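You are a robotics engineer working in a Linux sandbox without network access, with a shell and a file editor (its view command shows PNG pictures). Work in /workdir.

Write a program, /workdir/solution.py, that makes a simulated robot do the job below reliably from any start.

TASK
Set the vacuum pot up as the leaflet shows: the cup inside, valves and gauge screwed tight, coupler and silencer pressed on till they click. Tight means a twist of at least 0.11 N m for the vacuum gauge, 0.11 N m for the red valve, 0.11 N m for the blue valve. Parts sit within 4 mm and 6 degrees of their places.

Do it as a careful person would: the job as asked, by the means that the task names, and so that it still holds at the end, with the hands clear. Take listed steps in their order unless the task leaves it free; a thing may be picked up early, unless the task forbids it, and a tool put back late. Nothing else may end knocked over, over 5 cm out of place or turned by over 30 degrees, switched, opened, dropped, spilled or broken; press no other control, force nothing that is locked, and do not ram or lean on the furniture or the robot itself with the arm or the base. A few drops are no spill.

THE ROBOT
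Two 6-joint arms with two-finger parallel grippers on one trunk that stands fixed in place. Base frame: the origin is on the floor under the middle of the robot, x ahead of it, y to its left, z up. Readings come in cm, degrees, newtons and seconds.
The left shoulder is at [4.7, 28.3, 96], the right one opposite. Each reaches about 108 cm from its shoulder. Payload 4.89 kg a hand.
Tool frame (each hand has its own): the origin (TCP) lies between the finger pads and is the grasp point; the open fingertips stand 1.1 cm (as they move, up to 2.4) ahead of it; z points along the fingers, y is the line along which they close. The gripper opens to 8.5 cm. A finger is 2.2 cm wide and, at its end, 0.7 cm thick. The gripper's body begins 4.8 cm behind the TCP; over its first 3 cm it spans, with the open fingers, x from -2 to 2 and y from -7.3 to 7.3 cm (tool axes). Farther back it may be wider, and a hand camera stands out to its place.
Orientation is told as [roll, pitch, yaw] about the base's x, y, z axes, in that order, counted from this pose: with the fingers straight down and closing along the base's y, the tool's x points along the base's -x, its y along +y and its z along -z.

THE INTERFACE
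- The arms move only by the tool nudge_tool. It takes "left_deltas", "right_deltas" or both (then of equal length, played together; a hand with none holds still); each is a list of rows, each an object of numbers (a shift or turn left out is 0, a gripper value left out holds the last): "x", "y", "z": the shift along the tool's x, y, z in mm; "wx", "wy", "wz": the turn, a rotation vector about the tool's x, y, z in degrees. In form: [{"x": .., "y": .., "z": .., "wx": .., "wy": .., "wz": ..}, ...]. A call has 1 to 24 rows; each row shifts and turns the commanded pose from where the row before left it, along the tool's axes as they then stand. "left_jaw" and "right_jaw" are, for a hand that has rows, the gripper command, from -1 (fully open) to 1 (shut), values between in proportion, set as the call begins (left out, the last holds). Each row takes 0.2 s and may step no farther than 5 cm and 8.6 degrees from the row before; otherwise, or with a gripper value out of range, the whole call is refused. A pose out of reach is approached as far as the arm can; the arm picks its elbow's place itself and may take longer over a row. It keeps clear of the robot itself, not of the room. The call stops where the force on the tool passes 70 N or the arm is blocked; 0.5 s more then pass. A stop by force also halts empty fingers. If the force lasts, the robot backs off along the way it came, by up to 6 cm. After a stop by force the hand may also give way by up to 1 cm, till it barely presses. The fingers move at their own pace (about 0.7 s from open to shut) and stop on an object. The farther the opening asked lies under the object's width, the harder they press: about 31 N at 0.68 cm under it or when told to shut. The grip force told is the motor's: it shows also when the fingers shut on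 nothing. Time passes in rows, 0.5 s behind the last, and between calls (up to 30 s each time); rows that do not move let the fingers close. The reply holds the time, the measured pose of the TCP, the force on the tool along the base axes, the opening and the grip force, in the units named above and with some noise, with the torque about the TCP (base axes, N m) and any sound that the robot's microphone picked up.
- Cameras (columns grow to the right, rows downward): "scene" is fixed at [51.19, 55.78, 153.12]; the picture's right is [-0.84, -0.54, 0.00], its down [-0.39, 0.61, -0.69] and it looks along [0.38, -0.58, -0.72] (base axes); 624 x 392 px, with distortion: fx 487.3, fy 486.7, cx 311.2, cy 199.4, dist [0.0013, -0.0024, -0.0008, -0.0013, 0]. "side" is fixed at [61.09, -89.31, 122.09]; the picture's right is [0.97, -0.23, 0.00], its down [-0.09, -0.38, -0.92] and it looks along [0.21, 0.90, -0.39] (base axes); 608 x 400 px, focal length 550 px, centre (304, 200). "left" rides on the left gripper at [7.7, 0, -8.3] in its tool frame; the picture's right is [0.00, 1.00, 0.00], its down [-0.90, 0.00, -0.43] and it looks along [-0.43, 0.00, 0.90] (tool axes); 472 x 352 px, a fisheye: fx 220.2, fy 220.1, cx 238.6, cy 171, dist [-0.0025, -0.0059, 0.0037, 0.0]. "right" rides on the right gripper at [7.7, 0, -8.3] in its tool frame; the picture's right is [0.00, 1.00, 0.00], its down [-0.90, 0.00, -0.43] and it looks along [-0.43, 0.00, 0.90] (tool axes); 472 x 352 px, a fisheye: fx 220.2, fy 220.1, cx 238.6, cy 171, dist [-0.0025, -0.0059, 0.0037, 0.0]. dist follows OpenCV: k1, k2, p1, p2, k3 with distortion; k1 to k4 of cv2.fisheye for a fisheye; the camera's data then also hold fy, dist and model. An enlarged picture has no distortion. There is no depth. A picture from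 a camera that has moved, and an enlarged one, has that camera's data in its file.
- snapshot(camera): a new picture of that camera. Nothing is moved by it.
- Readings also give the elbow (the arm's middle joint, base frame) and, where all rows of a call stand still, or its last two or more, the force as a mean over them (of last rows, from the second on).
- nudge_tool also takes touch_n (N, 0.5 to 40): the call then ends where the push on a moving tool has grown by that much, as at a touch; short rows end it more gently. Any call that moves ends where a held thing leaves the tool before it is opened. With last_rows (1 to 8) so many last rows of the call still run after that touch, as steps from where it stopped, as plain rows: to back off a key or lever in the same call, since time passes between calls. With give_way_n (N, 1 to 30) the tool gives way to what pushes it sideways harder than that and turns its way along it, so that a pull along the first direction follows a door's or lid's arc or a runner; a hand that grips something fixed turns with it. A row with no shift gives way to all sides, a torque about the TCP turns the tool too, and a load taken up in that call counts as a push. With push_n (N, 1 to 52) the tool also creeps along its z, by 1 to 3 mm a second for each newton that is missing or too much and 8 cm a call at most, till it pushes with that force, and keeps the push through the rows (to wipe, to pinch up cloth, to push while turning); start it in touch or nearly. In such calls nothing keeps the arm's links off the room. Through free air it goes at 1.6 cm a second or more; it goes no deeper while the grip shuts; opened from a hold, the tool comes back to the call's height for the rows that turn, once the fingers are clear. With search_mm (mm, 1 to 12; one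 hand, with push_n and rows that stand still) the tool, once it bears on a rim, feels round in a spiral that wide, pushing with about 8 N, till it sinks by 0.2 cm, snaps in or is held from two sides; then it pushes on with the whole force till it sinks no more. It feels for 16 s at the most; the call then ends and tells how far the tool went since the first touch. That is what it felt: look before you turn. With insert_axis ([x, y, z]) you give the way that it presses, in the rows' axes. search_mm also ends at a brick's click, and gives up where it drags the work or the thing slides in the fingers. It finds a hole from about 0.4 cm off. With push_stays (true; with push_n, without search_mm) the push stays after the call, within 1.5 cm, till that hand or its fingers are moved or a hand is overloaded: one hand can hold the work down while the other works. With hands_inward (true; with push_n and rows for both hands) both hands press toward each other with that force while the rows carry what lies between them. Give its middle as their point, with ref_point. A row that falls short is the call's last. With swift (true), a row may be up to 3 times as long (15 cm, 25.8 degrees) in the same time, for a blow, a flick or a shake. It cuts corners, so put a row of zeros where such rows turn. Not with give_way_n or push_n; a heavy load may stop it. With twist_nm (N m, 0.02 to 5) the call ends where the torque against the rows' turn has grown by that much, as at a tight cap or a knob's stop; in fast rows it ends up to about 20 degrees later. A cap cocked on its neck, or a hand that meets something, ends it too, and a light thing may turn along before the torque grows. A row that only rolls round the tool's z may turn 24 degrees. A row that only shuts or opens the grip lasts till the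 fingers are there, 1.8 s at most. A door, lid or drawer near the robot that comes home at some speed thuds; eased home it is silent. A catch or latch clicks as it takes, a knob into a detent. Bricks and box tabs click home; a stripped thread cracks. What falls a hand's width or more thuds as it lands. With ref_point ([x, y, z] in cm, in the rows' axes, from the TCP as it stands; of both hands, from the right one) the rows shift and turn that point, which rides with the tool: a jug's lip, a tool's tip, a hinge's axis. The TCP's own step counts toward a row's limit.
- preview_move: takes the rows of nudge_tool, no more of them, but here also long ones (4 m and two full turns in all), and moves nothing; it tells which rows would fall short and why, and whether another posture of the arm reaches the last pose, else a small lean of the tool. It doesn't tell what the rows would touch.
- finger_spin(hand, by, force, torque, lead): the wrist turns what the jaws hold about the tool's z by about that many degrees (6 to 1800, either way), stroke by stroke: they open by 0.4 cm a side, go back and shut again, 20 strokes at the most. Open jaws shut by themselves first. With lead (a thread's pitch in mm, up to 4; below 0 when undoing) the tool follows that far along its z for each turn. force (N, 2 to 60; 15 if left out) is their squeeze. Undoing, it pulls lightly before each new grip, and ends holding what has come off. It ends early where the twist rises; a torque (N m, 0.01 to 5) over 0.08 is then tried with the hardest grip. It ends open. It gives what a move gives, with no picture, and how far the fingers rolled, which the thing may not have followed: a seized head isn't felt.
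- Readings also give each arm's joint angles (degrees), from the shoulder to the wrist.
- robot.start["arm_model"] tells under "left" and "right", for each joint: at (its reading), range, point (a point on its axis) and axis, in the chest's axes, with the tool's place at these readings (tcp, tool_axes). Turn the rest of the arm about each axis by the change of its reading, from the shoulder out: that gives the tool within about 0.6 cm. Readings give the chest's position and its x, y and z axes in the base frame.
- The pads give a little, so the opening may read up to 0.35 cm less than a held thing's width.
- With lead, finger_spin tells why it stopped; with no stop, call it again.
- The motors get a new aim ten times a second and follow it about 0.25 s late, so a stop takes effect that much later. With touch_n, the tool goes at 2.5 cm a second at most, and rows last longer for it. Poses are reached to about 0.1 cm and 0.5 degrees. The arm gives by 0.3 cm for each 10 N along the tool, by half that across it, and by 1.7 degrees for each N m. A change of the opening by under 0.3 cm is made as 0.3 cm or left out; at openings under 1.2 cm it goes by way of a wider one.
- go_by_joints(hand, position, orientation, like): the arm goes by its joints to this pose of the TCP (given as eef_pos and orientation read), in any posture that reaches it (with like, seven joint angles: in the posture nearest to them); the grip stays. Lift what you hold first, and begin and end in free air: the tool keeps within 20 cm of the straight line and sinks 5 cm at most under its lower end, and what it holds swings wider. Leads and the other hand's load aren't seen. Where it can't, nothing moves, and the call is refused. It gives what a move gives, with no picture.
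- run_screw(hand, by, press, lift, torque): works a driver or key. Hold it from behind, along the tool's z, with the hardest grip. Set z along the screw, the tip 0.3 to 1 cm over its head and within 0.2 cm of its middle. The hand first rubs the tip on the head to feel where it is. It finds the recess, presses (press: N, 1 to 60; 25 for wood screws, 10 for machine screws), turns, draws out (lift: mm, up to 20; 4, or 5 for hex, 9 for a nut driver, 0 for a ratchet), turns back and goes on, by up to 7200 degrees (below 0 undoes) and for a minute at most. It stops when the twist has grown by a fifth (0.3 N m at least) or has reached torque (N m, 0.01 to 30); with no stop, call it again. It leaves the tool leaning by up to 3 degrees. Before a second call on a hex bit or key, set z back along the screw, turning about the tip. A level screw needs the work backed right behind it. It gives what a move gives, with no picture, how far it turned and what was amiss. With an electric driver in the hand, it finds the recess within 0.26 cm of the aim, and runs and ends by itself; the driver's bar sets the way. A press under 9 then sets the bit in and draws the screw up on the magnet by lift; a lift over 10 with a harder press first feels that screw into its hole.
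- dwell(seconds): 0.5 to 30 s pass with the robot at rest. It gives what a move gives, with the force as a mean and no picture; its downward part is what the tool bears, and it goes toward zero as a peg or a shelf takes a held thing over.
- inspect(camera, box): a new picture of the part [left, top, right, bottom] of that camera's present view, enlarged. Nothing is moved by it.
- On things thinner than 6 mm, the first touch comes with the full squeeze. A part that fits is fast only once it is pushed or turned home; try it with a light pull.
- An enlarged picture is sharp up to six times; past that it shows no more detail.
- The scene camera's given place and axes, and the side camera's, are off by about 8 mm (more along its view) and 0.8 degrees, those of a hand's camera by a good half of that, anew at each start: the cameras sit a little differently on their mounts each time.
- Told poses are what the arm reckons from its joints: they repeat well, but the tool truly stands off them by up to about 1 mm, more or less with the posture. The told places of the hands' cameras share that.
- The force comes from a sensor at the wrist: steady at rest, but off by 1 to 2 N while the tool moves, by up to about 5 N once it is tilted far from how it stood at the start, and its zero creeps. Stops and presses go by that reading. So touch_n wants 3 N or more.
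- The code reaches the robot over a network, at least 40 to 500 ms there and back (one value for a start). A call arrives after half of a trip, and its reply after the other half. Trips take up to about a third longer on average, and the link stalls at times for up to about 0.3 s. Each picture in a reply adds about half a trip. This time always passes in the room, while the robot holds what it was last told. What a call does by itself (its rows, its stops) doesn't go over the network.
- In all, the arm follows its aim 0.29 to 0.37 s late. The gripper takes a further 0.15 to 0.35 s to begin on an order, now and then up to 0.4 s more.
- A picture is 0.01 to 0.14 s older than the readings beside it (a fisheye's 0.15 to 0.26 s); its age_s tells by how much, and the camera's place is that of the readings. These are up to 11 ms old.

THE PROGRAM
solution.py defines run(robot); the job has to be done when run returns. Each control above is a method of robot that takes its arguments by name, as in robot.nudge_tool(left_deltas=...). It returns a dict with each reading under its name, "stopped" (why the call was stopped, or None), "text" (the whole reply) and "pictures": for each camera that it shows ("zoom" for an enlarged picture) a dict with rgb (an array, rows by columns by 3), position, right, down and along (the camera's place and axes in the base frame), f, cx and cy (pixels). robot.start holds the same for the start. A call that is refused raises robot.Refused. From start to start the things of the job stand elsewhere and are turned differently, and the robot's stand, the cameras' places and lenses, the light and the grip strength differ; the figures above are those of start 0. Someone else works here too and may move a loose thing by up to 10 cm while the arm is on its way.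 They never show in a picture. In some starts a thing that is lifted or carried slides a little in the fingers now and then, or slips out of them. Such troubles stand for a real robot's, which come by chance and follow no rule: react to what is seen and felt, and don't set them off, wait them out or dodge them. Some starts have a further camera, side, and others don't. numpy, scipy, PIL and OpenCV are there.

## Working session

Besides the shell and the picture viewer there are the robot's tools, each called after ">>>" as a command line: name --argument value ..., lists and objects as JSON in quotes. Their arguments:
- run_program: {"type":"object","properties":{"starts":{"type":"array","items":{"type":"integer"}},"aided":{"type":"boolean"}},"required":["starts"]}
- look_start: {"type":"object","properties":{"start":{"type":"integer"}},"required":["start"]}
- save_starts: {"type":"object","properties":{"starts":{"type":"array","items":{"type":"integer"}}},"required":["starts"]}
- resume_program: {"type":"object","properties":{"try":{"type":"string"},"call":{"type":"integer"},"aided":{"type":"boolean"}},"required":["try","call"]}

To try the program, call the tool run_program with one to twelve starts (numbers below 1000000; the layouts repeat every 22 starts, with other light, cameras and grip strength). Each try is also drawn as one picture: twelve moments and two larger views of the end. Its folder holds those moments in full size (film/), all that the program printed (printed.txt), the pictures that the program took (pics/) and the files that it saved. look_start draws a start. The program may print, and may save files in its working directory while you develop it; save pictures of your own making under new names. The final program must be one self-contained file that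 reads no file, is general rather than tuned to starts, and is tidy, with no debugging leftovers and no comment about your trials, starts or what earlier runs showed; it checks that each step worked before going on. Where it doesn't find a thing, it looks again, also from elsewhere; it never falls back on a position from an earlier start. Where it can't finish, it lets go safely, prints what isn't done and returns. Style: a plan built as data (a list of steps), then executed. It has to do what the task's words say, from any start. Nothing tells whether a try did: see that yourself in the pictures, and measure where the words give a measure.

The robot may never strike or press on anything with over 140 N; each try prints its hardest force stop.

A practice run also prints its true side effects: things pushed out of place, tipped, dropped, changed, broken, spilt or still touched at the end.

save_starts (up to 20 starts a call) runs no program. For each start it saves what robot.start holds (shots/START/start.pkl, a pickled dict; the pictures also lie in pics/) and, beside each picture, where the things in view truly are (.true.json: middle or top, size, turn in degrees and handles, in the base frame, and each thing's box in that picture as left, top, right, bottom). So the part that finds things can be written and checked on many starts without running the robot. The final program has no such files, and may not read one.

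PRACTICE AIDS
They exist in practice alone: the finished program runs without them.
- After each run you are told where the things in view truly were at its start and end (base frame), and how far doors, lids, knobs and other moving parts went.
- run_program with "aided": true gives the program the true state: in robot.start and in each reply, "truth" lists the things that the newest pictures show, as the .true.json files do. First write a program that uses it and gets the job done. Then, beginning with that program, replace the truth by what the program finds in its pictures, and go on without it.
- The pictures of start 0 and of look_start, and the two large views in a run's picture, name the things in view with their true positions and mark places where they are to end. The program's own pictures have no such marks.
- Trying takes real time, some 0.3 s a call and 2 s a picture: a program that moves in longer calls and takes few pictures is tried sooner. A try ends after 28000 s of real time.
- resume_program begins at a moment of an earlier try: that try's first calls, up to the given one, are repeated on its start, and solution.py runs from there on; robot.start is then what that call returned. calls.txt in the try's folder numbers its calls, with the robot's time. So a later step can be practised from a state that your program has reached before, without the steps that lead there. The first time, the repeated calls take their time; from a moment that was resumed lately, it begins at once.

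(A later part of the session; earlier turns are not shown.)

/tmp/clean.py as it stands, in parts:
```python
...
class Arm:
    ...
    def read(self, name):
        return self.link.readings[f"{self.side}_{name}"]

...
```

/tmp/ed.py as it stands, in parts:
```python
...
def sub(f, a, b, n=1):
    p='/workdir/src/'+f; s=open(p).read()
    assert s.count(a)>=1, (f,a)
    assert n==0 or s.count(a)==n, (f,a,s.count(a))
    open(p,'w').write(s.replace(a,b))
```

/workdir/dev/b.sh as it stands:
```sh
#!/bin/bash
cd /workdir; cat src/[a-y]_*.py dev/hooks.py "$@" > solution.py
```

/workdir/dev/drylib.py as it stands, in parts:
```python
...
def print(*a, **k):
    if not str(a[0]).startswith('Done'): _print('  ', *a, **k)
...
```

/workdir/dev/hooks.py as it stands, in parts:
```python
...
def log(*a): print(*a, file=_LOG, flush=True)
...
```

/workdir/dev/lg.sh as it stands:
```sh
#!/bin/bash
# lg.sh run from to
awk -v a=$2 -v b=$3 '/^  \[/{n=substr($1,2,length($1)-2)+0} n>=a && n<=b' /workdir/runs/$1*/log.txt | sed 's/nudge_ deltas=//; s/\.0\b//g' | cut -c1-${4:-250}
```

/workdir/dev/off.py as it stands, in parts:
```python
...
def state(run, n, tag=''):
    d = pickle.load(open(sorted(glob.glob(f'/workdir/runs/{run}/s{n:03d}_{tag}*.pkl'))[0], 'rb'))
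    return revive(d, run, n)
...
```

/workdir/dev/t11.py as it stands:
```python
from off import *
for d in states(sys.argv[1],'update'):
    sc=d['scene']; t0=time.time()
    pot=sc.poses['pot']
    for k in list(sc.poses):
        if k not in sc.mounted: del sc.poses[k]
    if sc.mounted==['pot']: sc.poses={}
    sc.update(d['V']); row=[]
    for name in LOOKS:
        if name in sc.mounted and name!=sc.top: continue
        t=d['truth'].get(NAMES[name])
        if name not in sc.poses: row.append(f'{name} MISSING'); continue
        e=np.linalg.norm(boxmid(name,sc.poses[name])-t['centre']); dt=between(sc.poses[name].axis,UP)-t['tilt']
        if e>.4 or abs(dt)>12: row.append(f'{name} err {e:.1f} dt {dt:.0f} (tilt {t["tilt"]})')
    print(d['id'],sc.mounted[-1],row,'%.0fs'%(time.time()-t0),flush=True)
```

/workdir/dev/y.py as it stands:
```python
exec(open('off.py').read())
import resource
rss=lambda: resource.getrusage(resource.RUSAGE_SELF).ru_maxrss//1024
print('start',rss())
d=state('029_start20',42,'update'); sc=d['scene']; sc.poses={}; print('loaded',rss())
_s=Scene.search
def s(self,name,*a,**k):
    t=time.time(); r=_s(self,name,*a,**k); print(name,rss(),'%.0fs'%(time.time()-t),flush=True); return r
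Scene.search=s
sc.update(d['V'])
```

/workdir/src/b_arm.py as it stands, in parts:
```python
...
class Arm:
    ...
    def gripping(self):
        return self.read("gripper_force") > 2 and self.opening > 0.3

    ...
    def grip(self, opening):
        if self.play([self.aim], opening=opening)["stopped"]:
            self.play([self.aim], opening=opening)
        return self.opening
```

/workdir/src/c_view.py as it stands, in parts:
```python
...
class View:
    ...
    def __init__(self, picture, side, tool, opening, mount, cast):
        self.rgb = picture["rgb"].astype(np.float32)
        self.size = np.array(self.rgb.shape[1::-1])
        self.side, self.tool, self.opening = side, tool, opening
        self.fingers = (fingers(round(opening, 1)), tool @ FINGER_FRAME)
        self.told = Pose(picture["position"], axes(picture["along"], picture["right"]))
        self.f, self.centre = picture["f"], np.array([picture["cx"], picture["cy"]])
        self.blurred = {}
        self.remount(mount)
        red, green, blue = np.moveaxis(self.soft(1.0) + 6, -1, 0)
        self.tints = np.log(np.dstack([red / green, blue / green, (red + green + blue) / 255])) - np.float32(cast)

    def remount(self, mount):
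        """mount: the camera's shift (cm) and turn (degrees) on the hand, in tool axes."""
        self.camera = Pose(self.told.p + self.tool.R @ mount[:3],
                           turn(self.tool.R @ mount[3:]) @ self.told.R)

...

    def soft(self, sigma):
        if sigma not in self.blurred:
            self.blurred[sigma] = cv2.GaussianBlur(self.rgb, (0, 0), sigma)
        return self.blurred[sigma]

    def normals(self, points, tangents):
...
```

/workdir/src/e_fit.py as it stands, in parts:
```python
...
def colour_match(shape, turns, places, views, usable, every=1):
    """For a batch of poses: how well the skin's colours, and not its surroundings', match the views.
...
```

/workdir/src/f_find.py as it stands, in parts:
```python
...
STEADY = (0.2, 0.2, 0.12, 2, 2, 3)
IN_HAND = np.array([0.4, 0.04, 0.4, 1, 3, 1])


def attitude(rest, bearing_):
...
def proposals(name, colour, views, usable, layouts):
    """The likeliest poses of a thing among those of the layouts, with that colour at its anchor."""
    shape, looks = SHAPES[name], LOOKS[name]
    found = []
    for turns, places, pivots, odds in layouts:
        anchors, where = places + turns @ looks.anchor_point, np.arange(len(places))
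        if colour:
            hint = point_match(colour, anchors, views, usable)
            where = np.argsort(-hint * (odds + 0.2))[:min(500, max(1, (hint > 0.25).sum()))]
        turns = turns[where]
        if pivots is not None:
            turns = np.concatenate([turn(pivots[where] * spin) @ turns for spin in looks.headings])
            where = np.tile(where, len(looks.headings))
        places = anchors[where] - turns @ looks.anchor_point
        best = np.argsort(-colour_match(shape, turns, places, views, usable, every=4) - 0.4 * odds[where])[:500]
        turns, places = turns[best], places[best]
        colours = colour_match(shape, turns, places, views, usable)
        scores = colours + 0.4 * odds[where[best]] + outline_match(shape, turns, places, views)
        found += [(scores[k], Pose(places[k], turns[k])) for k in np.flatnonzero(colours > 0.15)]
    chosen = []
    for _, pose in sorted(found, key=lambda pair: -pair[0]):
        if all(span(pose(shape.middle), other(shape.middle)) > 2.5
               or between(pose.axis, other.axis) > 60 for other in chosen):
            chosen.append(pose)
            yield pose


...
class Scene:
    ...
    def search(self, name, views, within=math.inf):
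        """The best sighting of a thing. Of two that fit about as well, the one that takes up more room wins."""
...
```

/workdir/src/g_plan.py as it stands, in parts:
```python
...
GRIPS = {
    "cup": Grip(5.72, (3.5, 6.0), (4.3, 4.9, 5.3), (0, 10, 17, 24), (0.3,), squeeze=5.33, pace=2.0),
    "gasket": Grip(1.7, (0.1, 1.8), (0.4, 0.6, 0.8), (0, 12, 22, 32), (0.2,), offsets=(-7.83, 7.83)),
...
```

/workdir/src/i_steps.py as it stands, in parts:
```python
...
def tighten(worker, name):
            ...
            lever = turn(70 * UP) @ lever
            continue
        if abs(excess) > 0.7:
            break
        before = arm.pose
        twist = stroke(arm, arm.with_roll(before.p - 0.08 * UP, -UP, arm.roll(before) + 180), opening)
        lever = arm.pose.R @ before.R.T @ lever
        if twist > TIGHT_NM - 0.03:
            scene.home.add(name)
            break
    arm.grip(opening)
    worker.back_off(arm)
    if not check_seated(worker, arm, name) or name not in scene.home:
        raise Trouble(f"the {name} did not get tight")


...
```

```bash
cd /workdir/dev; ./lg.sh 029_start56 84 92 190; echo; awk '/GHOST/{f=1} f' ../runs/029_start57/log.txt | grep -v "SEARCH\|inspe" | sed -n '6,22p' | cut -c1-235; echo; ./lg.sh 029_start62 467 475 330 | cut -c1-330
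```

```text
  [84] 189.2 L nudge_ left=1 jaw=-0.63 [68.83, 35.76, 86.84] [-0.2, -14.6, -84.3] F [0.5, -0.3, -0.9] M [0.01, 0.1, -0.05] w 7 0 | 
  [85] 192.6 L nudge_ left=11 [68.17, 31.91, 84.43] [0.2, -10.1, -14.9] F [0.6, 0.6, -1.6] M [-0.05, 0.1, 0.01] w 7 0 | 
CONFIRM cup [69.12 31.66 76.93] t0 v086
  [87] 196.2 L nudge_ left=3 [68.41, 31.8, 82.91] [0.2, -10.1, -14.9] F [0.3, 0.3, -0.4] M [-0.01, 0.05, 0.01] w 7 0.1 | 
  [88] 199 L nudge_ left=8 touch_n=5 [68.85, 31.79, 80.5] [-0.3, -9.9, -15.3] F [0.7, 0.3, -1.1] M [-0.05, 0.1, 0] w 7 0 | 
  [89] 201 L nudge_ left=1 jaw=-0.25 [68.85, 31.78, 80.51] [-0.3, -9.9, -15.3] F [0.5, -0.3, -1.6] M [0, 0.05, 0.01] w 5.48 2.4 | 
  [90] 202.5 L nudge_ left=2 [68.85, 31.78, 80.51] [-0.3, -9.9, -15.3] F [1.1, -0.3, -1.2] M [0, 0.16, 0] w 5.48 1.9 | 
  [91] 204.2 L nudge_ left=1 jaw=-0.63 [68.85, 31.78, 80.51] [-0.3, -9.9, -15.3] F [0.8, -0.2, -1.3] M [0.01, 0.12, 0.01] w 6.96 0 | 
TROUBLE the fingers did not get hold of the cup @ pick<seat<run<run<<module><_run_code
PRINT Trouble with the cup in the pot: the fingers did not get hold of the cup. (call 91, cpu 121)
  [92] 207.1 L nudge_ left=5 [68.18, 31.98, 84.44] [-0.3, -9.9, -15.3] F [0.7, 0.3, -0.2] M [-0.02, 0.13, 0] w 6.96 0 | 

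SLIDE left [85.92 25.76 74.03] [  5. -20.   0.] [] cost 1.0 chord 1.8 28s
  [499] 1552.8 L nudge_ left=1 jaw=-0.46 [85.69, 17.34, 100.05] [-0.4, -14.3, 89.0] F [1.3, 0.6, 0.4] M [-0.06, 0.12, 0.05] w 6.21 0.1 | 
  [500] 1557.0 L nudge_ left=14 [83.7, 30.25, 94.01] [0.3, -11.4, 0.2] F [1.6, -0.4, 1.1] M [0.05, 0.22, 0.02] w 6.21 0.0 | 
CONFIRM lid [85.93 25.85 84.73] t0 v501
  [502] 1563.2 L nudge_ left=12 touch_n=5 [84.59, 30.21, 90.03] [0.0, -12.0, -0.2] F [2.1, 0.4, 0.0] M [-0.07, 0.27, -0.01] w 6.21 0.0 | 
  [503] 1565.8 L nudge_ left=1 jaw=1.0 [84.58, 30.23, 90.09] [0.1, -12.0, -0.1] F [0.9, 3.4, 0.4] M [-0.12, 0.26, -0.05] w 4.99 34.2 | 
  [504] 1571.8 L nudge_ left=24 touch_n=20 [87.26, 20.09, 90.21] [0.3, -12.0, 0.0] F [1.7, -3.6, -2.3] M [-0.24, 0.04, -0.04] w 4.99 34.7 | stopped in row 24 (left hand): the force on the tool changed by as much as was asked; the comma
  [505] 1573.8 L nudge_ left=4 [87.15, 20.3, 90.09] [-0.7, -12.4, 0.2] F [5.9, -8.5, 1.2] M [-0.22, 0.05, 0.05] w 4.99 35.1 | 
  [506] 1576.8 L nudge_ left=1 jaw=-0.46 [87.23, 20.19, 90.07] [-0.5, -12.2, 0.1] F [0.4, 0.6, 0.0] M [-0.09, 0.04, -0.05] w 6.24 0.0 | 
  [507] 1579.0 L nudge_ left=5 [86.21, 20.67, 93.91] [0.0, -12.1, 0.0] F [1.4, 0.3, 0.2] M [-0.02, 0.2, -0.02] w 6.24 0.1 | 
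  [508] 1580.9 L nudge_ left=3 [86.3, 20.3, 93.98] [-0.8, -12.3, 0.2] F [1.7, 0.7, 0.1] M [-0.08, 0.22, -0.05] w 6.24 0.1 | 
  [509] 1584.0 L nudge_ left=5 [80.44, 18.53, 100.09] [0.1, -14.4, -17.6] F [1.1, 0.4, 1.1] M [-0.03, 0.18, -0.02] w 6.24 0.2 | 
  [510] 1585.9 L nudge_ left=1 jaw=-1.0 [80.45, 18.53, 100.08] [0.1, -14.4, -17.6] F [1.2, 0.2, 0.8] M [0.0, 0.19, -0.03] w 8.51 0.0 | 
  [512] 1590.7 L nudge_ left=12 [83.94, 8.87, 100.05] [-0.1, -14.2, 57.6] F [0.4, 0.3, 0.4] M [-0.03, 0.05, 0.01] w 8.51 0.0 | 
EXAMINE lid [88.53 15.77 84.74] t0 0.69+0.89 moved 0.20 v511 v513
  [514] 1607.9 L nudge_ left=10 [82.04, 14.01, 104.04] [0.0, 0.1, 0.0] F [1.0, 0.4, -0.2] M [-0.04, 0.11, 0.0] w 8.51 0.1 | 
  [517] 1612.7 L nudge_ left=6 [81.96, 29.0, 104.03] [0.0, 0.1, 0.0] F [1.9, 0.2, 0.6] M [-0.02, 0.24, 0.0] w 8.51 0.0 | 

  [469] 1502.7 R nudge_ right=5 touch_n=6 [76.7, 12.84, 92.24] [0.2, -75, 28.9] F [2.1, 2.6, 2.4] M [-0.38, 0.45, -0.21] w 1.71 28.9 | 
  [470] 1505.2 R nudge_ right=13 touch_n=4 [76.74, 12.87, 91.54] [0.1, -75.2, 29] F [3.6, 2.4, 1.2] M [-0.33, 0.36, -0.12] w 1.71 29.1 | stopped in row 7 (right hand): the force on the tool changed by as much as was asked; the commanded pose now lies on the row's line, as far along as the tool got
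  [471] 1508 R nudge_ right=19 touch_n=5 [76.74, 12.84, 91.13] [0.1, -75.4, 29] F [2.2, 1.9, 2.2] M [-0.34, 0.42, -0.11] w 1.71 28.7 | stopped in row 8 (right hand): the force on the tool changed by as much as was asked; the commanded pose now lies on the row's line, as far along as the tool got
  [472] 1525.6 R nudge_ right=3 push_n=8 search_mm=5 [76.07, 11.88, 90.66] [0.3, -75.9, 27.3] F [6.1, 10.6, 9] M [-0.22, 0.27, -0.06] w 1.71 28.6 | the right tool went since the first touch: [-0.68, -0.94, -0.01]
  [473] 1528.3 R nudge_ right=1 jaw=0.31 [76.07, 11.89, 90.67] [0.3, -75.9, 27.3] F [2.7, 2.5, 2.5] M [-0.35, 0.42, -0.17] w 2.91 0.1 | 
  [474] 1530.5 R nudge_ right=5 [72.59, 9.79, 91.33] [-0.5, -75.2, 27.9] F [2.4, 2.1, 2] M [-0.31, 0.35, -0.14] w 2.91 0 | 
  [475] 1532.4 R nudge_ right=3 [72.61, 10.09, 91.6] [0.7, -75.6, 26.7] F [2.2, 1.9, 2.8] M [-0.35, 0.46, -0.11] w 2.91 0.1 | 
```

```bash
cd /workdir/dev; python - <<'E'
import glob,re
out=[]
for f in sorted(glob.glob('/workdir/runs/02[3-9]_*/log.txt')):
    L=open(f).read().split('\n'); on=False; F=[]
    for l in L:
        if 'jaw=-0.25' in l: on=True
        elif 'jaw=' in l: on=False
        m=re.search(r' w (\S+) (\S+) \|',l)
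        if on and m: F.append((float(m.group(2)),float(m.group(1))))
    if F: out.append('%s %.1f-%.1f'%(f.split('/')[-2][1:].replace('_start',':'),min(F)[0],max(F)[0]))
print(*out,sep=' | ')
E=[]
for f in sorted(glob.glob('/workdir/runs/02[3-9]_*/log.txt')):
    for l in open(f):
        m=re.search(r' w (\S+) (\S+) \|',l)
        if m and float(m.group(1))>8.3: E.append(float(m.group(2)))
print('empty max',max(E),len(E))
E
grep -h "touch_n=20" ../runs/02[6-9]*/log.txt | sed 's/nudge_//; s/ M \[[^]]*\]//' | cut -c1-125 | awk '{s=($0 ~ /stopped/); n++; if (s) print} END {print n}'; awk '/GHOST/{f=1} f' ../runs/029_start57/log.txt | grep -A3 "touch_n=20" | tail -4 | cut -c1-200;  ./lg.sh 029_start57 504 504 520
```

```text
23:10 16.8-17.6 | 23:11 17.3-39.2 | 23:12 17.5-17.9 | 23:13 16.4-17.3 | 23:14 0.0-29.3 | 23:15 18.1-18.9 | 23:16 16.4-17.1 | 23:9 32.2-33.1 | 24:0 17.5-18.0 | 24:17 2.8-18.2 | 24:18 3.7-19.4 | 24:19 17.3-18.0 | 25:23 2.8-18.6 | 25:26 18.9-20.2 | 25:27 16.9-38.8 | 25:29 17.4-18.6 | 25:30 3.5-19.0 | 25:34 17.9-18.8 | 25:35 16.7-17.5 | 25:36 17.3-17.7 | 26:45 4.2-17.2 | 26:47 4.2-36.9 | 26:49 16.9-35.0 | 26:50 2.6-3.3 | 26:53 16.4-17.1 | 26:54 17.4-17.9 | 26:55 17.7-36.0 | 26:60 16.8-17.5 | 29:20 19.9-21.0 | 29:51 17.9-18.6 | 29:56 1.9-17.6 | 29:57 19.8-20.8 | 29:61 3.9-16.5 | 29:62 3.3-3.8
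empty max 0.7 4286
  [504] 1571.8 L  left=24 touch_n=20 [87.26, 20.09, 90.21] [0.3, -12.0, 0.0] F [1.7, -3.6, -2.3] w 4.99 34.7 | stopped in row
33
  [544] 1731.2 L nudge_ left=2 touch_n=20 [84.37, 31.77, 90.22] [-1.4, 0.0, -0.1] F [3.9, -10.8, 1.6] M [-0.73, 0.01, 0.01] w 4.99 33.9 | 
  [545] 1733.0 L nudge_ left=3 [84.4, 31.72, 90.21] [-1.1, 0.2, -0.1] F [3.6, -10.7, 1.7] M [-0.53, 0.1, 0.01] w 4.99 34.0 | 
  [546] 1735.5 L nudge_ left=1 jaw=-0.46 [84.37, 31.8, 90.17] [-1.2, 0.1, -0.2] F [1.5, 0.8, -0.2] M [-0.11, 0.19, -0.02] w 6.27 0.0 | 
  [547] 1737.8 L nudge_ left=5 [84.33, 32.17, 94.11] [0.1, 0.4, -0.1] F [1.2, 1.2, -0.3] M [-0.16, 0.14, -0.02] w 6.27 0.1 | 
  [504] 1571.8 L nudge_ left=24 touch_n=20 [87.26, 20.09, 90.21] [0.3, -12, 0] F [1.7, -3.6, -2.3] M [-0.24, 0.04, -0.04] w 4.99 34.7 | stopped in row 24 (left hand): the force on the tool changed by as much as was asked; the commanded pose now lies on the row's line, as far along as the tool got
```

```bash
cd /workdir/dev; python - <<'E'
import glob,re
for r in ('024_start17','026_start45','026_start50','029_start56','029_start61','029_start62','029_start20','029_start51','026_start49'):
    L=open(f'/workdir/runs/{r}/log.txt').read().split('\n'); on=False; F=[]
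    for l in L:
        if l.startswith('PLAN cup'): p=re.search(r'\[(.*?)\]',l).group(1).split()[-1]
        if 'jaw=-0.25' in l: on=True; F.append('|'+p)
        elif 'jaw=' in l: on=False
        m=re.search(r' w (\S+) (\S+) \|',l)
        if on and m: F.append(m.group(1)+':'+m.group(2))
    print(r,*F[:12])
E
grep -n '"cup": Shape' -A4 ../src/d_shape.py; grep -h "cup" ../runs/029_start{56,62}/log.txt | grep INHAND | cut -c1-130
```

```text
024_start17 |5.97 5.47:10.2 |5.97 5.47:3.3 5.47:2.8 5.47:3.1 5.47:2.8 5.47:3.2 5.47:18.2
026_start45 |6.55 5.47:4.2 5.47:4.4 5.47:4.5 5.47:4.4 5.47:4.2 5.47:17.2
026_start50 |5.97 5.45:2.6 5.45:3.3 5.45:2.6 5.45:3.1 5.45:3.2 5.45:2.6
029_start56 |6.55 5.48:2.4 5.48:1.9 |6.55 5.45:3.0 5.45:2.9 5.45:3.6 5.45:3.4 5.45:3.9 5.45:3.5 5.45:17.6
029_start61 |5.97 5.47:4.4 5.47:4.1 5.47:3.9 5.47:4.1 5.47:4.1 5.47:16.5
029_start62 |6.55 5.49:3.3 5.49:3.8 5.49:3.6 5.49:3.3 5.49:3.7 5.49:3.8
029_start20 |6.55 5.51:20.0 5.51:20.0 5.51:21.0 5.51:20.1 5.51:20.0 5.51:19.9
029_start51 |6.9 5.52:18.3 5.52:18.4 5.52:18.0 5.52:18.6 5.52:17.9 5.52:18.3
026_start49 |6.83 5.48:17.5 5.48:34.5 5.48:35.0 5.48:33.6 5.48:34.1 5.48:34.2 5.48:34.6 5.48:34.3 5.48:34.3 |6.83 5.51:16.9
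212:    "cup": Shape([Turned([(0, 0), (2.3, 0), (2.86, 6), (2.66, 6), (2.5, 4.3, "pink"), (0, 4.3)],
213-                         rims=(1, 2, 3, 4))], stress={}),
214-    "gauge": Shape([Turned([(0, 0), (0.45, 0, "brass"), (0.92, 0, "brass"), (0.92, 1.2), (0.68, 1.2, "brass"),
215-                            (0.68, 3.2, "black"), (2.15, 3.2, "black"), (2.48, 3.6, "black"), (2.48, 5.03),
216-                            (2.53, 5.03), (2.53, 5.45), (2.23, 5.33, "white"), (0, 5.33)],
INHAND 0.0 before cup [91.64  5.16 86.85] t0 | after cup [91.64  5.16 86.85] t0 v133
INHAND 0.0 before cup [88.03 -2.91 86.84] t0 | after cup [88.03 -2.91 86.84] t0 v062
```

```bash
cd /workdir/dev; export OMP_NUM_THREADS=1; grep -n "\.rgb\|blurred\|\.tints" ../src/*.py | cut -c1-150; python - <<'E'
from ed import sub
sub('g_plan.py','squeeze=5.33','squeeze=5.26')
sub('b_arm.py','"gripper_force") > 2 and','"gripper_force") > 1.3 and')
sub('c_view.py','self.rgb = picture["rgb"].astype(np.float32)','self.rgb, self.cast = picture["rgb"], np.float32(cast)')
sub('c_view.py','''        self.blurred = {}
        self.remount(mount)
        red, green, blue = np.moveaxis(self.soft(1.0) + 6, -1, 0)
        self.tints = np.log(np.dstack([red / green, blue / green, (red + green + blue) / 255])) - np.float32(cast)
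''','''        self.remount(mount)
''')
sub('c_view.py','''    def soft(self, sigma):
        if sigma not in self.blurred:
            self.blurred[sigma] = cv2.GaussianBlur(self.rgb, (0, 0), sigma)
        return self.blurred[sigma]
''','''    @lru_cache(14)
    def soft(self, sigma):
        return cv2.GaussianBlur(self.rgb.astype(np.float32), (0, 0), sigma)

    @property
    @lru_cache(14)
    def tints(self):
        red, green, blue = np.moveaxis(self.soft(1.0) + 6, -1, 0)
        return np.log(np.dstack([red / green, blue / green, (red + green + blue) / 255])) - self.cast
''')
sub('f_find.py','''        best = np.argsort(-colour_match(shape, turns, places, views, usable, every=4) - 0.4 * odds[where])[:500]
''','''        colours = np.concatenate([colour_match(shape, turns[k:k + BATCH], places[k:k + BATCH], views, usable, every=4)
                                  for k in range(0, len(places), BATCH)])
        best = np.argsort(-colours - 0.4 * odds[where])[:500]
''')
sub('f_find.py','''IN_HAND = np.array([0.4, 0.04, 0.4, 1, 3, 1])
''','''IN_HAND = np.array([0.4, 0.04, 0.4, 1, 3, 1])
BATCH = 1500
''')
sub('i_steps.py','''            scene.home.add(name)
            break
    arm.grip(opening)
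''','''            print(f"The {name} took a twist of {twist:.2f} N m.")
            scene.home.add(name)
            break
    arm.grip(opening)
''')
E
sed -n 136,201p ../src/c_view.py; python y.py
```

```text
../src/c_view.py:11:        self.rgb = picture["rgb"].astype(np.float32)
../src/c_view.py:12:        self.size = np.array(self.rgb.shape[1::-1])
../src/c_view.py:17:        self.blurred = {}
../src/c_view.py:20:        self.tints = np.log(np.dstack([red / green, blue / green, (red + green + blue) / 255])) - np.float32(cast)
../src/c_view.py:39:        if sigma not in self.blurred:
../src/c_view.py:40:            self.blurred[sigma] = cv2.GaussianBlur(self.rgb, (0, 0), sigma)
../src/c_view.py:41:        return self.blurred[sigma]
../src/c_view.py:185:    tints, (tone, tolerance) = view.tints[::4, ::4].reshape(-1, 3), COLOURS["table"]
../src/e_fit.py:38:        inside[k] += (front * shown * likeness(sample(view.tints, pixels), tones, tolerances)).sum(1)
../src/e_fit.py:39:        around[k] += (limb * likeness(sample(view.tints, halo), tones, tolerances)).sum(1)
../src/f_find.py:87:            bare = likeness(sample(view.tints, pixels), *COLOURS["table"]) > 0.4
../src/f_find.py:130:        shown, tints = (view.shows(pixels) & usable(view, pixels))[:, 0], sample(view.tints, pixels)[:, 0]
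    close = np.concatenate([np.maximum(1.5, view.pixels(tolerance, points)) for view, points, _ in outline(x)])
    return x, ((np.abs(misses(x)) < close) & (clear > 0.2)).sum() / max(shown.sum(), 0.5 * len(shown))


def line(a, b, count):
    a, b = np.array(a, float), np.array(b, float)
    t = (np.arange(count)[:, None] + 0.5) / count
    return a + t * (b - a), np.tile(unit(b - a), (count, 1))


def joined(pieces):
    return tuple(np.concatenate(column) for column in zip(*pieces))


def pad_outline(opening, signs):
    """The edges of the finger pads that the hand's own camera sees, in the tool frame."""
    y, tip = opening / 2, tip_depth(opening)
    front, rear = tip - 0.5, tip - PAD_LENGTH
    points, tangents = joined([
        line([-1.1, y, front], [-1.1, y, rear + 0.3], 24),
        line([-0.65, y, tip], [0.65, y, tip], 14),
        line([1.09, y + 0.152, front], [1.09, y + 0.152, rear + 0.3], 24),
        line([1.09, y + 0.657, front], [1.09, y + 0.657, rear + 0.7], 24),
        line([1.09, y + 0.25, rear], [1.09, y + 0.55, rear], 8)])
    return joined([(points * [1, s, 1], tangents * [1, s, 1]) for s in signs])


def mount_from_pads(outlines):
    """The camera's true seat on the hand, and the share of the pads' outlines that fits it."""
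    def score(shifts, scale):
        total = 0
        for view, points, tangents in outlines:
            pixels = view.project(points - (shifts @ view.tool.R.T)[:, None])
            total += view.edge_score(pixels, view.normals(points, tangents)[1], scale)
        return total

    def outline(mount):
        for view, _, _ in outlines:
            view.remount(mount)
        return outlines

    outline(np.zeros(6))
    seeds = [search(lambda s: score(s, 5.0), CAMERA.axis * depth, [0.45] * 3, 6, 400)[0]
             for depth in (-1.0, 0.0, 1.0)]
    shifts = [search(lambda s: score(s, 2.0), seed, [0.12] * 3, 5) for seed in seeds]
    shift = max(shifts, key=lambda found: found[1])[0]
    return polish(outline, np.r_[shift, 0, 0, 0], (6, 4, 3, 2, 2), lambda mount: 0.2 * mount)


def colour_cast(view):
    """How the colours of a view that shows the table differ from the usual ones."""
    tints, (tone, tolerance) = view.tints[::4, ::4].reshape(-1, 3), COLOURS["table"]
    middle = np.array(tone)
    for _ in range(3):
        middle = np.median(tints[np.argsort(-likeness(tints, middle, tolerance))[:len(tints) // 4]], 0)
    return middle - tone


def calibrate(arm):
    """From pictures of the pads: the camera's mount, the share of their outlines that fits, and these outlines."""
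    outlines = []
    for opening, groups in ((2.0, [(-1, 1)]), (FULL_OPENING, [(-1,), (1,)])):
        arm.grip(opening)
        for signs in groups:
            view = enlarge(arm, arm.pose([0, np.mean(signs) * (opening / 2 + 0.3), tip_depth(opening) - 1.9]), 2.7)
            points, tangents = pad_outline(view.opening, signs)
start 87
loaded 99
pot 201 1s
gasket 203 2s
lid 206 2s
board 206 5s
cup 206 1s
gauge 207 4s
red valve 207 2s
blue valve 207 2s
silencer 207 1s
coupler 207 7s
```

```bash
cd /workdir/dev; export OMP_NUM_THREADS=1; (timeout 300 python t11.py '025_start3[456]' &  timeout 300 python t11.py '024_start1[78]'; wait) | cut -c1-150; ./b.sh; cd ..; python -c "
import runpy; runpy.run_path('solution.py')"; rm -f log.txt; cat src/[a-y]_*.py | awk 'length>120' | wc -l
```

```text
024_start17:42 pot [] 23s
025_start34:42 pot [] 24s
024_start17:111 cup [] 24s
025_start34:70 pot [] 24s
025_start35:42 pot [] 27s
024_start17:130 cup [] 32s
025_start35:474 gauge [] 14s
025_start35:595 silencer [] 14s
024_start17:149 cup [] 30s
025_start36:43 pot [] 30s
024_start17:168 cup [] 29s
024_start17:187 cup [] 42s
024_start17:206 cup [] 39s
024_start17:273 gasket ['lid MISSING'] 35s
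024_start17:292 gasket ['lid MISSING'] 41s
0
```

```bash
cd /workdir/dev; export OMP_NUM_THREADS=1; grep "SEARCH lid\|TROUBLE\|DROP" ../runs/024_start17/log.txt | cut -c1-130 | tail -14; python - <<'E'
from off import *
d=state('024_start17',273,'update'); print(d['truth']['pot lid'], d['scene'].poses['pot'].p)
E
```

```text
SEARCH lid NONE 0.00+0.00 9s
SEARCH lid NONE 0.00+0.00 14s
SEARCH lid NONE 0.00+0.00 14s
TROUBLE the lid is not to be seen @ find<seat<run<run<<module><_run_code
SEARCH lid NONE 0.00+0.00 10s
SEARCH lid NONE 0.00+0.00 12s
SEARCH lid NONE 0.00+0.00 10s
SEARCH lid NONE 0.00+0.00 8s
TROUBLE the lid is not to be seen @ find<seat<run<run<<module><_run_code
SEARCH lid NONE 0.00+0.00 9s
SEARCH lid NONE 0.00+0.00 14s
SEARCH lid NONE 0.00+0.00 9s
SEARCH lid NONE 0.00+0.00 11s
TROUBLE the lid is not to be seen @ find<seat<run<run<<module><_run_code
{'name': 'pot lid', 'centre': [79.9, -7.0, 80.4], 'size': [16.2, 16.2, 3.6], 'yaw': -39.0, 'tilt': 39, 'foot_top_z': [71.9, 88.9], 'n': 273} [83.204  7.933 73.968]
```

>>> run_program --starts '[43,70,74,80,81,85,66,68]'

```text
start 43: the program ran to its end; ended at 1286 s after 493 calls; force stops 0; side effects: none; picture: runs/030_start43/film.png
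truly, at the start (base frame, cm): vacuum pot middle [93.7, 5.5, 78.2], turned 153.0 degrees; silicone cup middle [75.0, 33.6, 77.0], turned 161.0 degrees; gasket middle [92.2, 39.0, 74.9], turned -122.0 degrees; pot lid middle [88.3, -16.7, 75.8], turned 95.0 degrees; red valve middle [71.7, 16.9, 75.5], turned -146.0 degrees; blue valve middle [69.8, -0.3, 75.0], turned -143.0 degrees; vacuum gauge middle [73.0, 8.7, 77.6], turned 85.0 degrees; hose coupler middle [79.1, 17.8, 75.0], turned 75.0 degrees; silencer middle [69.0, -10.6, 74.8], turned -18.0 degrees; thumb nut middle [87.5, 72.0, 85.3], turned -90.0 degrees; fittings board middle [75.3, 3.0, 74.9], turned -90.0 degrees; clogged roller middle [87.5, 72.0, 80.7], turned -90.0 degrees
truly, at the end (base frame, cm): vacuum pot middle [87.7, 29.0, 78.2], turned 151.0 degrees; silicone cup middle [87.7, 28.8, 77.9], turned 159.0 degrees; gasket middle [87.7, 29.0, 82.7], turned -126.0 degrees; pot lid middle [87.7, 29.1, 84.7], turned 61.0 degrees; red valve middle [91.5, 31.7, 87.3], turned -168.0 degrees; blue valve middle [87.8, 24.9, 87.3], turned 177.0 degrees; vacuum gauge middle [83.7, 31.3, 87.3], turned 83.0 degrees; hose coupler middle [91.5, 31.4, 91.1], turned 145.0 degrees; silencer middle [87.8, 24.6, 90.6], turned 103.0 degrees
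[227] The red valve took a twist of 0.28 N m.
[310] The blue valve took a twist of 0.32 N m.
[389] The gauge took a twist of 0.27 N m.
[493] END cpu 326

start 70: the program ran to its end; ended at 1600 s after 654 calls; force stops 0; side effects: none; picture: runs/030_start70/film.png
truly, at the start (base frame, cm): vacuum pot middle [88.6, -4.8, 78.2], turned -87.0 degrees; silicone cup middle [71.7, 18.2, 77.0], turned -57.0 degrees; gasket middle [89.1, 17.3, 74.9], turned 5.0 degrees; pot lid middle [86.2, -33.5, 75.8], turned 87.0 degrees; red valve middle [67.5, -33.6, 75.0], turned -49.0 degrees; blue valve middle [69.8, -4.6, 75.9], turned 72.0 degrees; vacuum gauge middle [74.3, 3.9, 76.7], turned 35.0 degrees; hose coupler middle [79.7, -20.6, 75.0], turned 57.0 degrees; silencer middle [85.3, -19.4, 74.8], turned 54.0 degrees; fittings board middle [68.6, -10.5, 74.9], turned -84.0 degrees; thumb nut middle [82.5, 57.0, 85.3], turned -90.0 degrees
truly, at the end (base frame, cm): vacuum pot middle [84.9, 18.1, 78.2], turned -87.0 degrees; silicone cup middle [84.9, 18.0, 77.9], turned -56.0 degrees; gasket middle [84.9, 18.2, 82.7], turned 4.0 degrees; pot lid middle [84.8, 18.3, 84.7], turned -22.0 degrees; red valve middle [87.4, 14.9, 87.3], turned -134.0 degrees; blue valve middle [80.5, 17.9, 87.3], turned 145.0 degrees; vacuum gauge middle [86.5, 22.4, 87.3], turned 32.0 degrees; hose coupler middle [87.6, 14.7, 91.1], turned -123.0 degrees; silencer middle [80.4, 17.6, 90.6], turned 69.0 degrees; thumb nut middle [82.5, 57.0, 85.3], turned -90.0 degrees; clogged roller middle [82.5, 57.0, 80.7], turned -90.0 degrees; scrap tray middle [75.0, 69.0, 75.6], turned -90.0 degrees
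[175] Trouble with the red valve tight on the red stud: the red valve slipped out of the fingers.
[268] The blue valve took a twist of 0.25 N m.
[348] The gauge took a twist of 0.32 N m.
[477] The red valve took a twist of 0.28 N m.
[549] Trouble with the silencer clicked onto the blue valve: the silencer has moved.
[588] Trouble with the silencer clicked onto the blue valve: the silencer slipped out of the fingers.
[654] END cpu 451

start 74: the program ran to its end; ended at 1621 s after 605 calls; force stops 0; side effects: none; picture: runs/030_start74/film.png
truly, at the start (base frame, cm): vacuum pot middle [94.2, 3.6, 78.2], turned -6.0 degrees; silicone cup middle [76.6, 27.1, 77.0], turned 159.0 degrees; gasket middle [94.0, 33.7, 74.9], turned 91.0 degrees; pot lid middle [92.8, -19.7, 75.8], turned 114.0 degrees; red valve middle [76.5, 17.4, 75.0], turned -45.0 degrees; blue valve middle [74.7, -3.2, 75.9], turned -79.0 degrees; vacuum gauge middle [72.2, -23.2, 76.7], turned 128.0 degrees; hose coupler middle [81.3, 10.6, 75.0], turned -98.0 degrees; silencer middle [79.2, -20.7, 74.8], turned 159.0 degrees; fittings board middle [75.3, -2.0, 74.9], turned -90.0 degrees
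truly, at the end (base frame, cm): vacuum pot middle [87.0, 29.1, 78.2], turned -7.0 degrees; silicone cup middle [87.1, 29.0, 77.9], turned 159.0 degrees; gasket middle [87.1, 29.2, 82.7], turned 87.0 degrees; pot lid middle [87.0, 29.2, 84.7], turned 64.0 degrees; red valve middle [90.9, 32.0, 87.3], turned 163.0 degrees; blue valve middle [87.4, 25.0, 87.3], turned 154.0 degrees; vacuum gauge middle [83.0, 31.2, 87.3], turned 130.0 degrees; hose coupler middle [90.8, 31.7, 91.1], turned 176.0 degrees; silencer middle [87.3, 24.8, 90.6], turned 72.0 degrees
[236] The red valve took a twist of 0.28 N m.
[317] The blue valve took a twist of 0.31 N m.
[400] The gauge took a twist of 0.32 N m.
[425] Trouble with the coupler clicked onto the red valve: the coupler slipped out of the fingers.
[463] Trouble with the silencer clicked onto the blue valve: the silencer slipped out of the fingers.
[605] END cpu 531

start 80: the program ran to its end; ended at 1456 s after 539 calls; force stops 0; side effects: none; picture: runs/030_start80/film.png
truly, at the start (base frame, cm): vacuum pot middle [90.4, -0.6, 78.2], turned -103.0 degrees; silicone cup middle [71.0, 25.1, 77.0], turned -28.0 degrees; gasket middle [86.0, 28.5, 74.9], turned -5.0 degrees; pot lid middle [89.7, -27.0, 75.8], turned -143.0 degrees; red valve middle [66.8, -17.2, 75.0], turned -8.0 degrees; blue valve middle [67.1, 16.3, 75.0], turned -43.0 degrees; vacuum gauge middle [74.5, -6.0, 77.6], turned -105.0 degrees; hose coupler middle [77.7, 13.8, 75.0], turned -62.0 degrees; silencer middle [73.2, -21.2, 74.8], turned 93.0 degrees; fittings board middle [72.6, -2.3, 74.9], turned -95.0 degrees
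truly, at the end (base frame, cm): vacuum pot middle [86.3, 25.1, 78.2], turned -103.0 degrees; silicone cup middle [86.3, 25.0, 77.9], turned -28.0 degrees; gasket middle [86.3, 25.2, 82.7], turned -6.0 degrees; pot lid middle [86.2, 25.3, 84.7], turned -27.0 degrees; red valve middle [88.5, 21.8, 87.3], turned -154.0 degrees; blue valve middle [81.8, 25.4, 87.3], turned 161.0 degrees; vacuum gauge middle [88.3, 29.3, 87.3], turned -106.0 degrees; hose coupler middle [88.7, 21.5, 91.1], turned 178.0 degrees; silencer middle [81.7, 25.1, 90.6], turned 136.0 degrees; thumb nut middle [82.5, 62.0, 85.3], turned -90.0 degrees; clogged roller middle [82.5, 62.0, 80.7], turned -90.0 degrees
[254] The red valve took a twist of 0.24 N m.
[336] The blue valve took a twist of 0.24 N m.
[432] The gauge took a twist of 0.37 N m.
[539] END cpu 347

start 81: the program ran to its end; ended at 1393 s after 531 calls; force stops 0; side effects: none; picture: runs/030_start81/film.png
truly, at the start (base frame, cm): vacuum pot middle [93.9, 1.3, 78.2], turned 89.0 degrees; silicone cup middle [73.7, 15.7, 77.0], turned 8.0 degrees; gasket middle [90.5, 23.4, 74.9], turned 79.0 degrees; pot lid middle [96.6, -26.8, 75.8], turned -109.0 degrees; red valve middle [75.8, -33.3, 75.0], turned 91.0 degrees; blue valve middle [81.9, -29.9, 75.0], turned -164.0 degrees; vacuum gauge middle [76.3, 4.4, 77.6], turned 167.0 degrees; hose coupler middle [90.6, -13.1, 75.0], turned 40.0 degrees; silencer middle [69.0, -23.3, 74.8], turned -99.0 degrees; fittings board middle [76.8, -8.4, 74.9], turned -84.0 degrees
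truly, at the end (base frame, cm): vacuum pot middle [86.2, 22.9, 78.2], turned 88.0 degrees; silicone cup middle [86.3, 22.8, 77.9], turned 7.0 degrees; gasket middle [86.2, 23.0, 82.7], turned 77.0 degrees; pot lid middle [86.2, 23.1, 84.7], turned -23.0 degrees; red valve middle [88.7, 19.7, 87.3], turned -140.0 degrees; blue valve middle [81.7, 22.8, 87.3], turned -167.0 degrees; vacuum gauge middle [88.0, 27.2, 87.3], turned 165.0 degrees; hose coupler middle [88.9, 19.5, 91.1], turned -133.0 degrees; silencer middle [81.7, 22.5, 90.6], turned 76.0 degrees; thumb nut middle [87.5, 57.0, 85.3], turned -90.0 degrees
[116] Trouble with the lid in the gasket: the lid slipped out of the fingers.
[264] The red valve took a twist of 0.27 N m.
[346] The blue valve took a twist of 0.29 N m.
[426] The gauge took a twist of 0.33 N m.
[531] END cpu 405

start 85: the program ran to its end; ended at 1422 s after 527 calls; force stops 0; side effects: none; picture: runs/030_start85/film.png
truly, at the start (base frame, cm): vacuum pot middle [90.6, 3.1, 78.2], turned 69.0 degrees; silicone cup middle [71.1, 21.8, 77.0], turned -18.0 degrees; gasket middle [89.5, 29.2, 74.9], turned -117.0 degrees; pot lid middle [89.5, -20.3, 75.8], turned -153.0 degrees; red valve middle [62.7, -13.1, 75.0], turned -143.0 degrees; blue valve middle [72.2, -16.8, 75.4], turned -83.0 degrees; vacuum gauge middle [70.1, 8.8, 77.6], turned 46.0 degrees; hose coupler middle [64.6, -2.5, 75.0], turned 179.0 degrees; silencer middle [74.2, -26.3, 74.8], turned 149.0 degrees; fittings board middle [71.5, -1.1, 74.9], turned -94.0 degrees
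truly, at the end (base frame, cm): vacuum pot middle [85.7, 22.2, 78.2], turned 69.0 degrees; silicone cup middle [85.8, 22.1, 77.9], turned -32.0 degrees; gasket middle [85.7, 22.3, 82.7], turned -178.0 degrees; pot lid middle [85.6, 22.4, 84.7], turned -66.0 degrees; red valve middle [85.1, 18.2, 87.3], turned -169.0 degrees; blue valve middle [82.2, 25.1, 87.3], turned 111.0 degrees; vacuum gauge middle [89.7, 24.3, 87.3], turned 45.0 degrees; hose coupler middle [85.2, 17.9, 91.1], turned -180.0 degrees; silencer middle [81.9, 25.0, 90.6], turned 120.0 degrees; thumb nut middle [82.5, 67.0, 85.3], turned -90.0 degrees; clogged roller middle [82.5, 67.0, 80.7], turned -90.0 degrees
[82] Trouble with the gasket on the rim: the gasket has moved.
[259] The red valve took a twist of 0.25 N m.
[342] The blue valve took a twist of 0.29 N m.
[420] The gauge took a twist of 0.36 N m.
[527] END cpu 377

start 66: the program ran to its end; ended at 1303 s after 490 calls; force stops 0; side effects: none; picture: runs/030_start66/film.png
truly, at the start (base frame, cm): vacuum pot middle [94.4, -8.1, 78.2], turned 49.0 degrees; silicone cup middle [72.9, 21.2, 77.0], turned 102.0 degrees; gasket middle [88.6, 19.0, 74.9], turned -84.0 degrees; pot lid middle [94.1, -31.5, 75.8], turned 5.0 degrees; red valve middle [70.5, -6.1, 75.2], turned -161.0 degrees; blue valve middle [71.0, 10.8, 75.0], turned 170.0 degrees; vacuum gauge middle [76.9, 2.4, 77.6], turned -69.0 degrees; hose coupler middle [75.3, -29.8, 75.0], turned -14.0 degrees; silencer middle [78.1, -31.6, 74.8], turned -57.0 degrees; fittings board middle [75.3, -12.0, 74.9], turned -90.0 degrees
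truly, at the end (base frame, cm): vacuum pot middle [86.7, -15.7, 78.2], turned 49.0 degrees; silicone cup middle [86.7, -15.6, 77.9], turned 102.0 degrees; gasket middle [86.6, -15.8, 82.7], turned -86.0 degrees; pot lid middle [86.5, -15.9, 84.7], turned -16.0 degrees; red valve middle [89.8, -18.9, 87.3], turned 154.0 degrees; blue valve middle [82.3, -16.7, 87.3], turned 159.0 degrees; vacuum gauge middle [87.8, -11.6, 87.3], turned -73.0 degrees; hose coupler middle [89.7, -19.1, 91.1], turned -135.0 degrees; silencer middle [82.2, -17.0, 90.6], turned 99.0 degrees; thumb nut middle [87.5, 57.0, 85.3], turned -90.0 degrees
[223] The red valve took a twist of 0.24 N m.
[304] The blue valve took a twist of 0.45 N m.
[384] The gauge took a twist of 0.33 N m.
[490] END cpu 352

start 68: the program ran to its end; ended at 1551 s after 686 calls; force stops 0; side effects: none; picture: runs/030_start68/film.png
truly, at the start (base frame, cm): vacuum pot middle [86.3, -14.7, 78.2], turned -89.0 degrees; silicone cup middle [78.6, 0.6, 77.0], turned -48.0 degrees; gasket middle [86.4, 18.9, 74.9], turned -104.0 degrees; pot lid middle [89.1, -33.3, 75.8], turned -86.0 degrees; red valve middle [68.7, 15.7, 75.0], turned -179.0 degrees; blue valve middle [89.7, 4.8, 75.0], turned 84.0 degrees; vacuum gauge middle [74.4, -36.4, 76.7], turned -13.0 degrees; hose coupler middle [74.4, -17.5, 75.2], turned 18.0 degrees; silencer middle [66.0, 2.0, 74.8], turned 55.0 degrees; fittings board middle [70.3, -17.0, 74.9], turned -90.0 degrees
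truly, at the end (base frame, cm): vacuum pot middle [86.5, -24.4, 78.2], turned -89.0 degrees; silicone cup middle [86.5, -24.4, 77.9], turned -48.0 degrees; gasket middle [86.6, -24.5, 82.7], turned -106.0 degrees; pot lid middle [86.6, -24.6, 84.7], turned -35.0 degrees; red valve middle [88.7, -28.5, 87.3], turned 110.0 degrees; blue valve middle [82.3, -24.0, 87.3], turned 125.0 degrees; vacuum gauge middle [89.2, -20.9, 87.3], turned -16.0 degrees; hose coupler middle [88.4, -28.6, 91.1], turned -88.0 degrees; silencer middle [82.1, -24.1, 90.6], turned 55.0 degrees; thumb nut middle [82.5, 52.0, 85.3], turned -90.0 degrees; scrap tray middle [75.0, 64.0, 75.6], turned -90.0 degrees; clogged roller middle [82.5, 52.0, 80.7], turned -90.0 degrees
[244] The red valve took a twist of 0.32 N m.
[427] The blue valve took a twist of 0.35 N m.
[577] The gauge took a twist of 0.32 N m.
[686] END cpu 359
```

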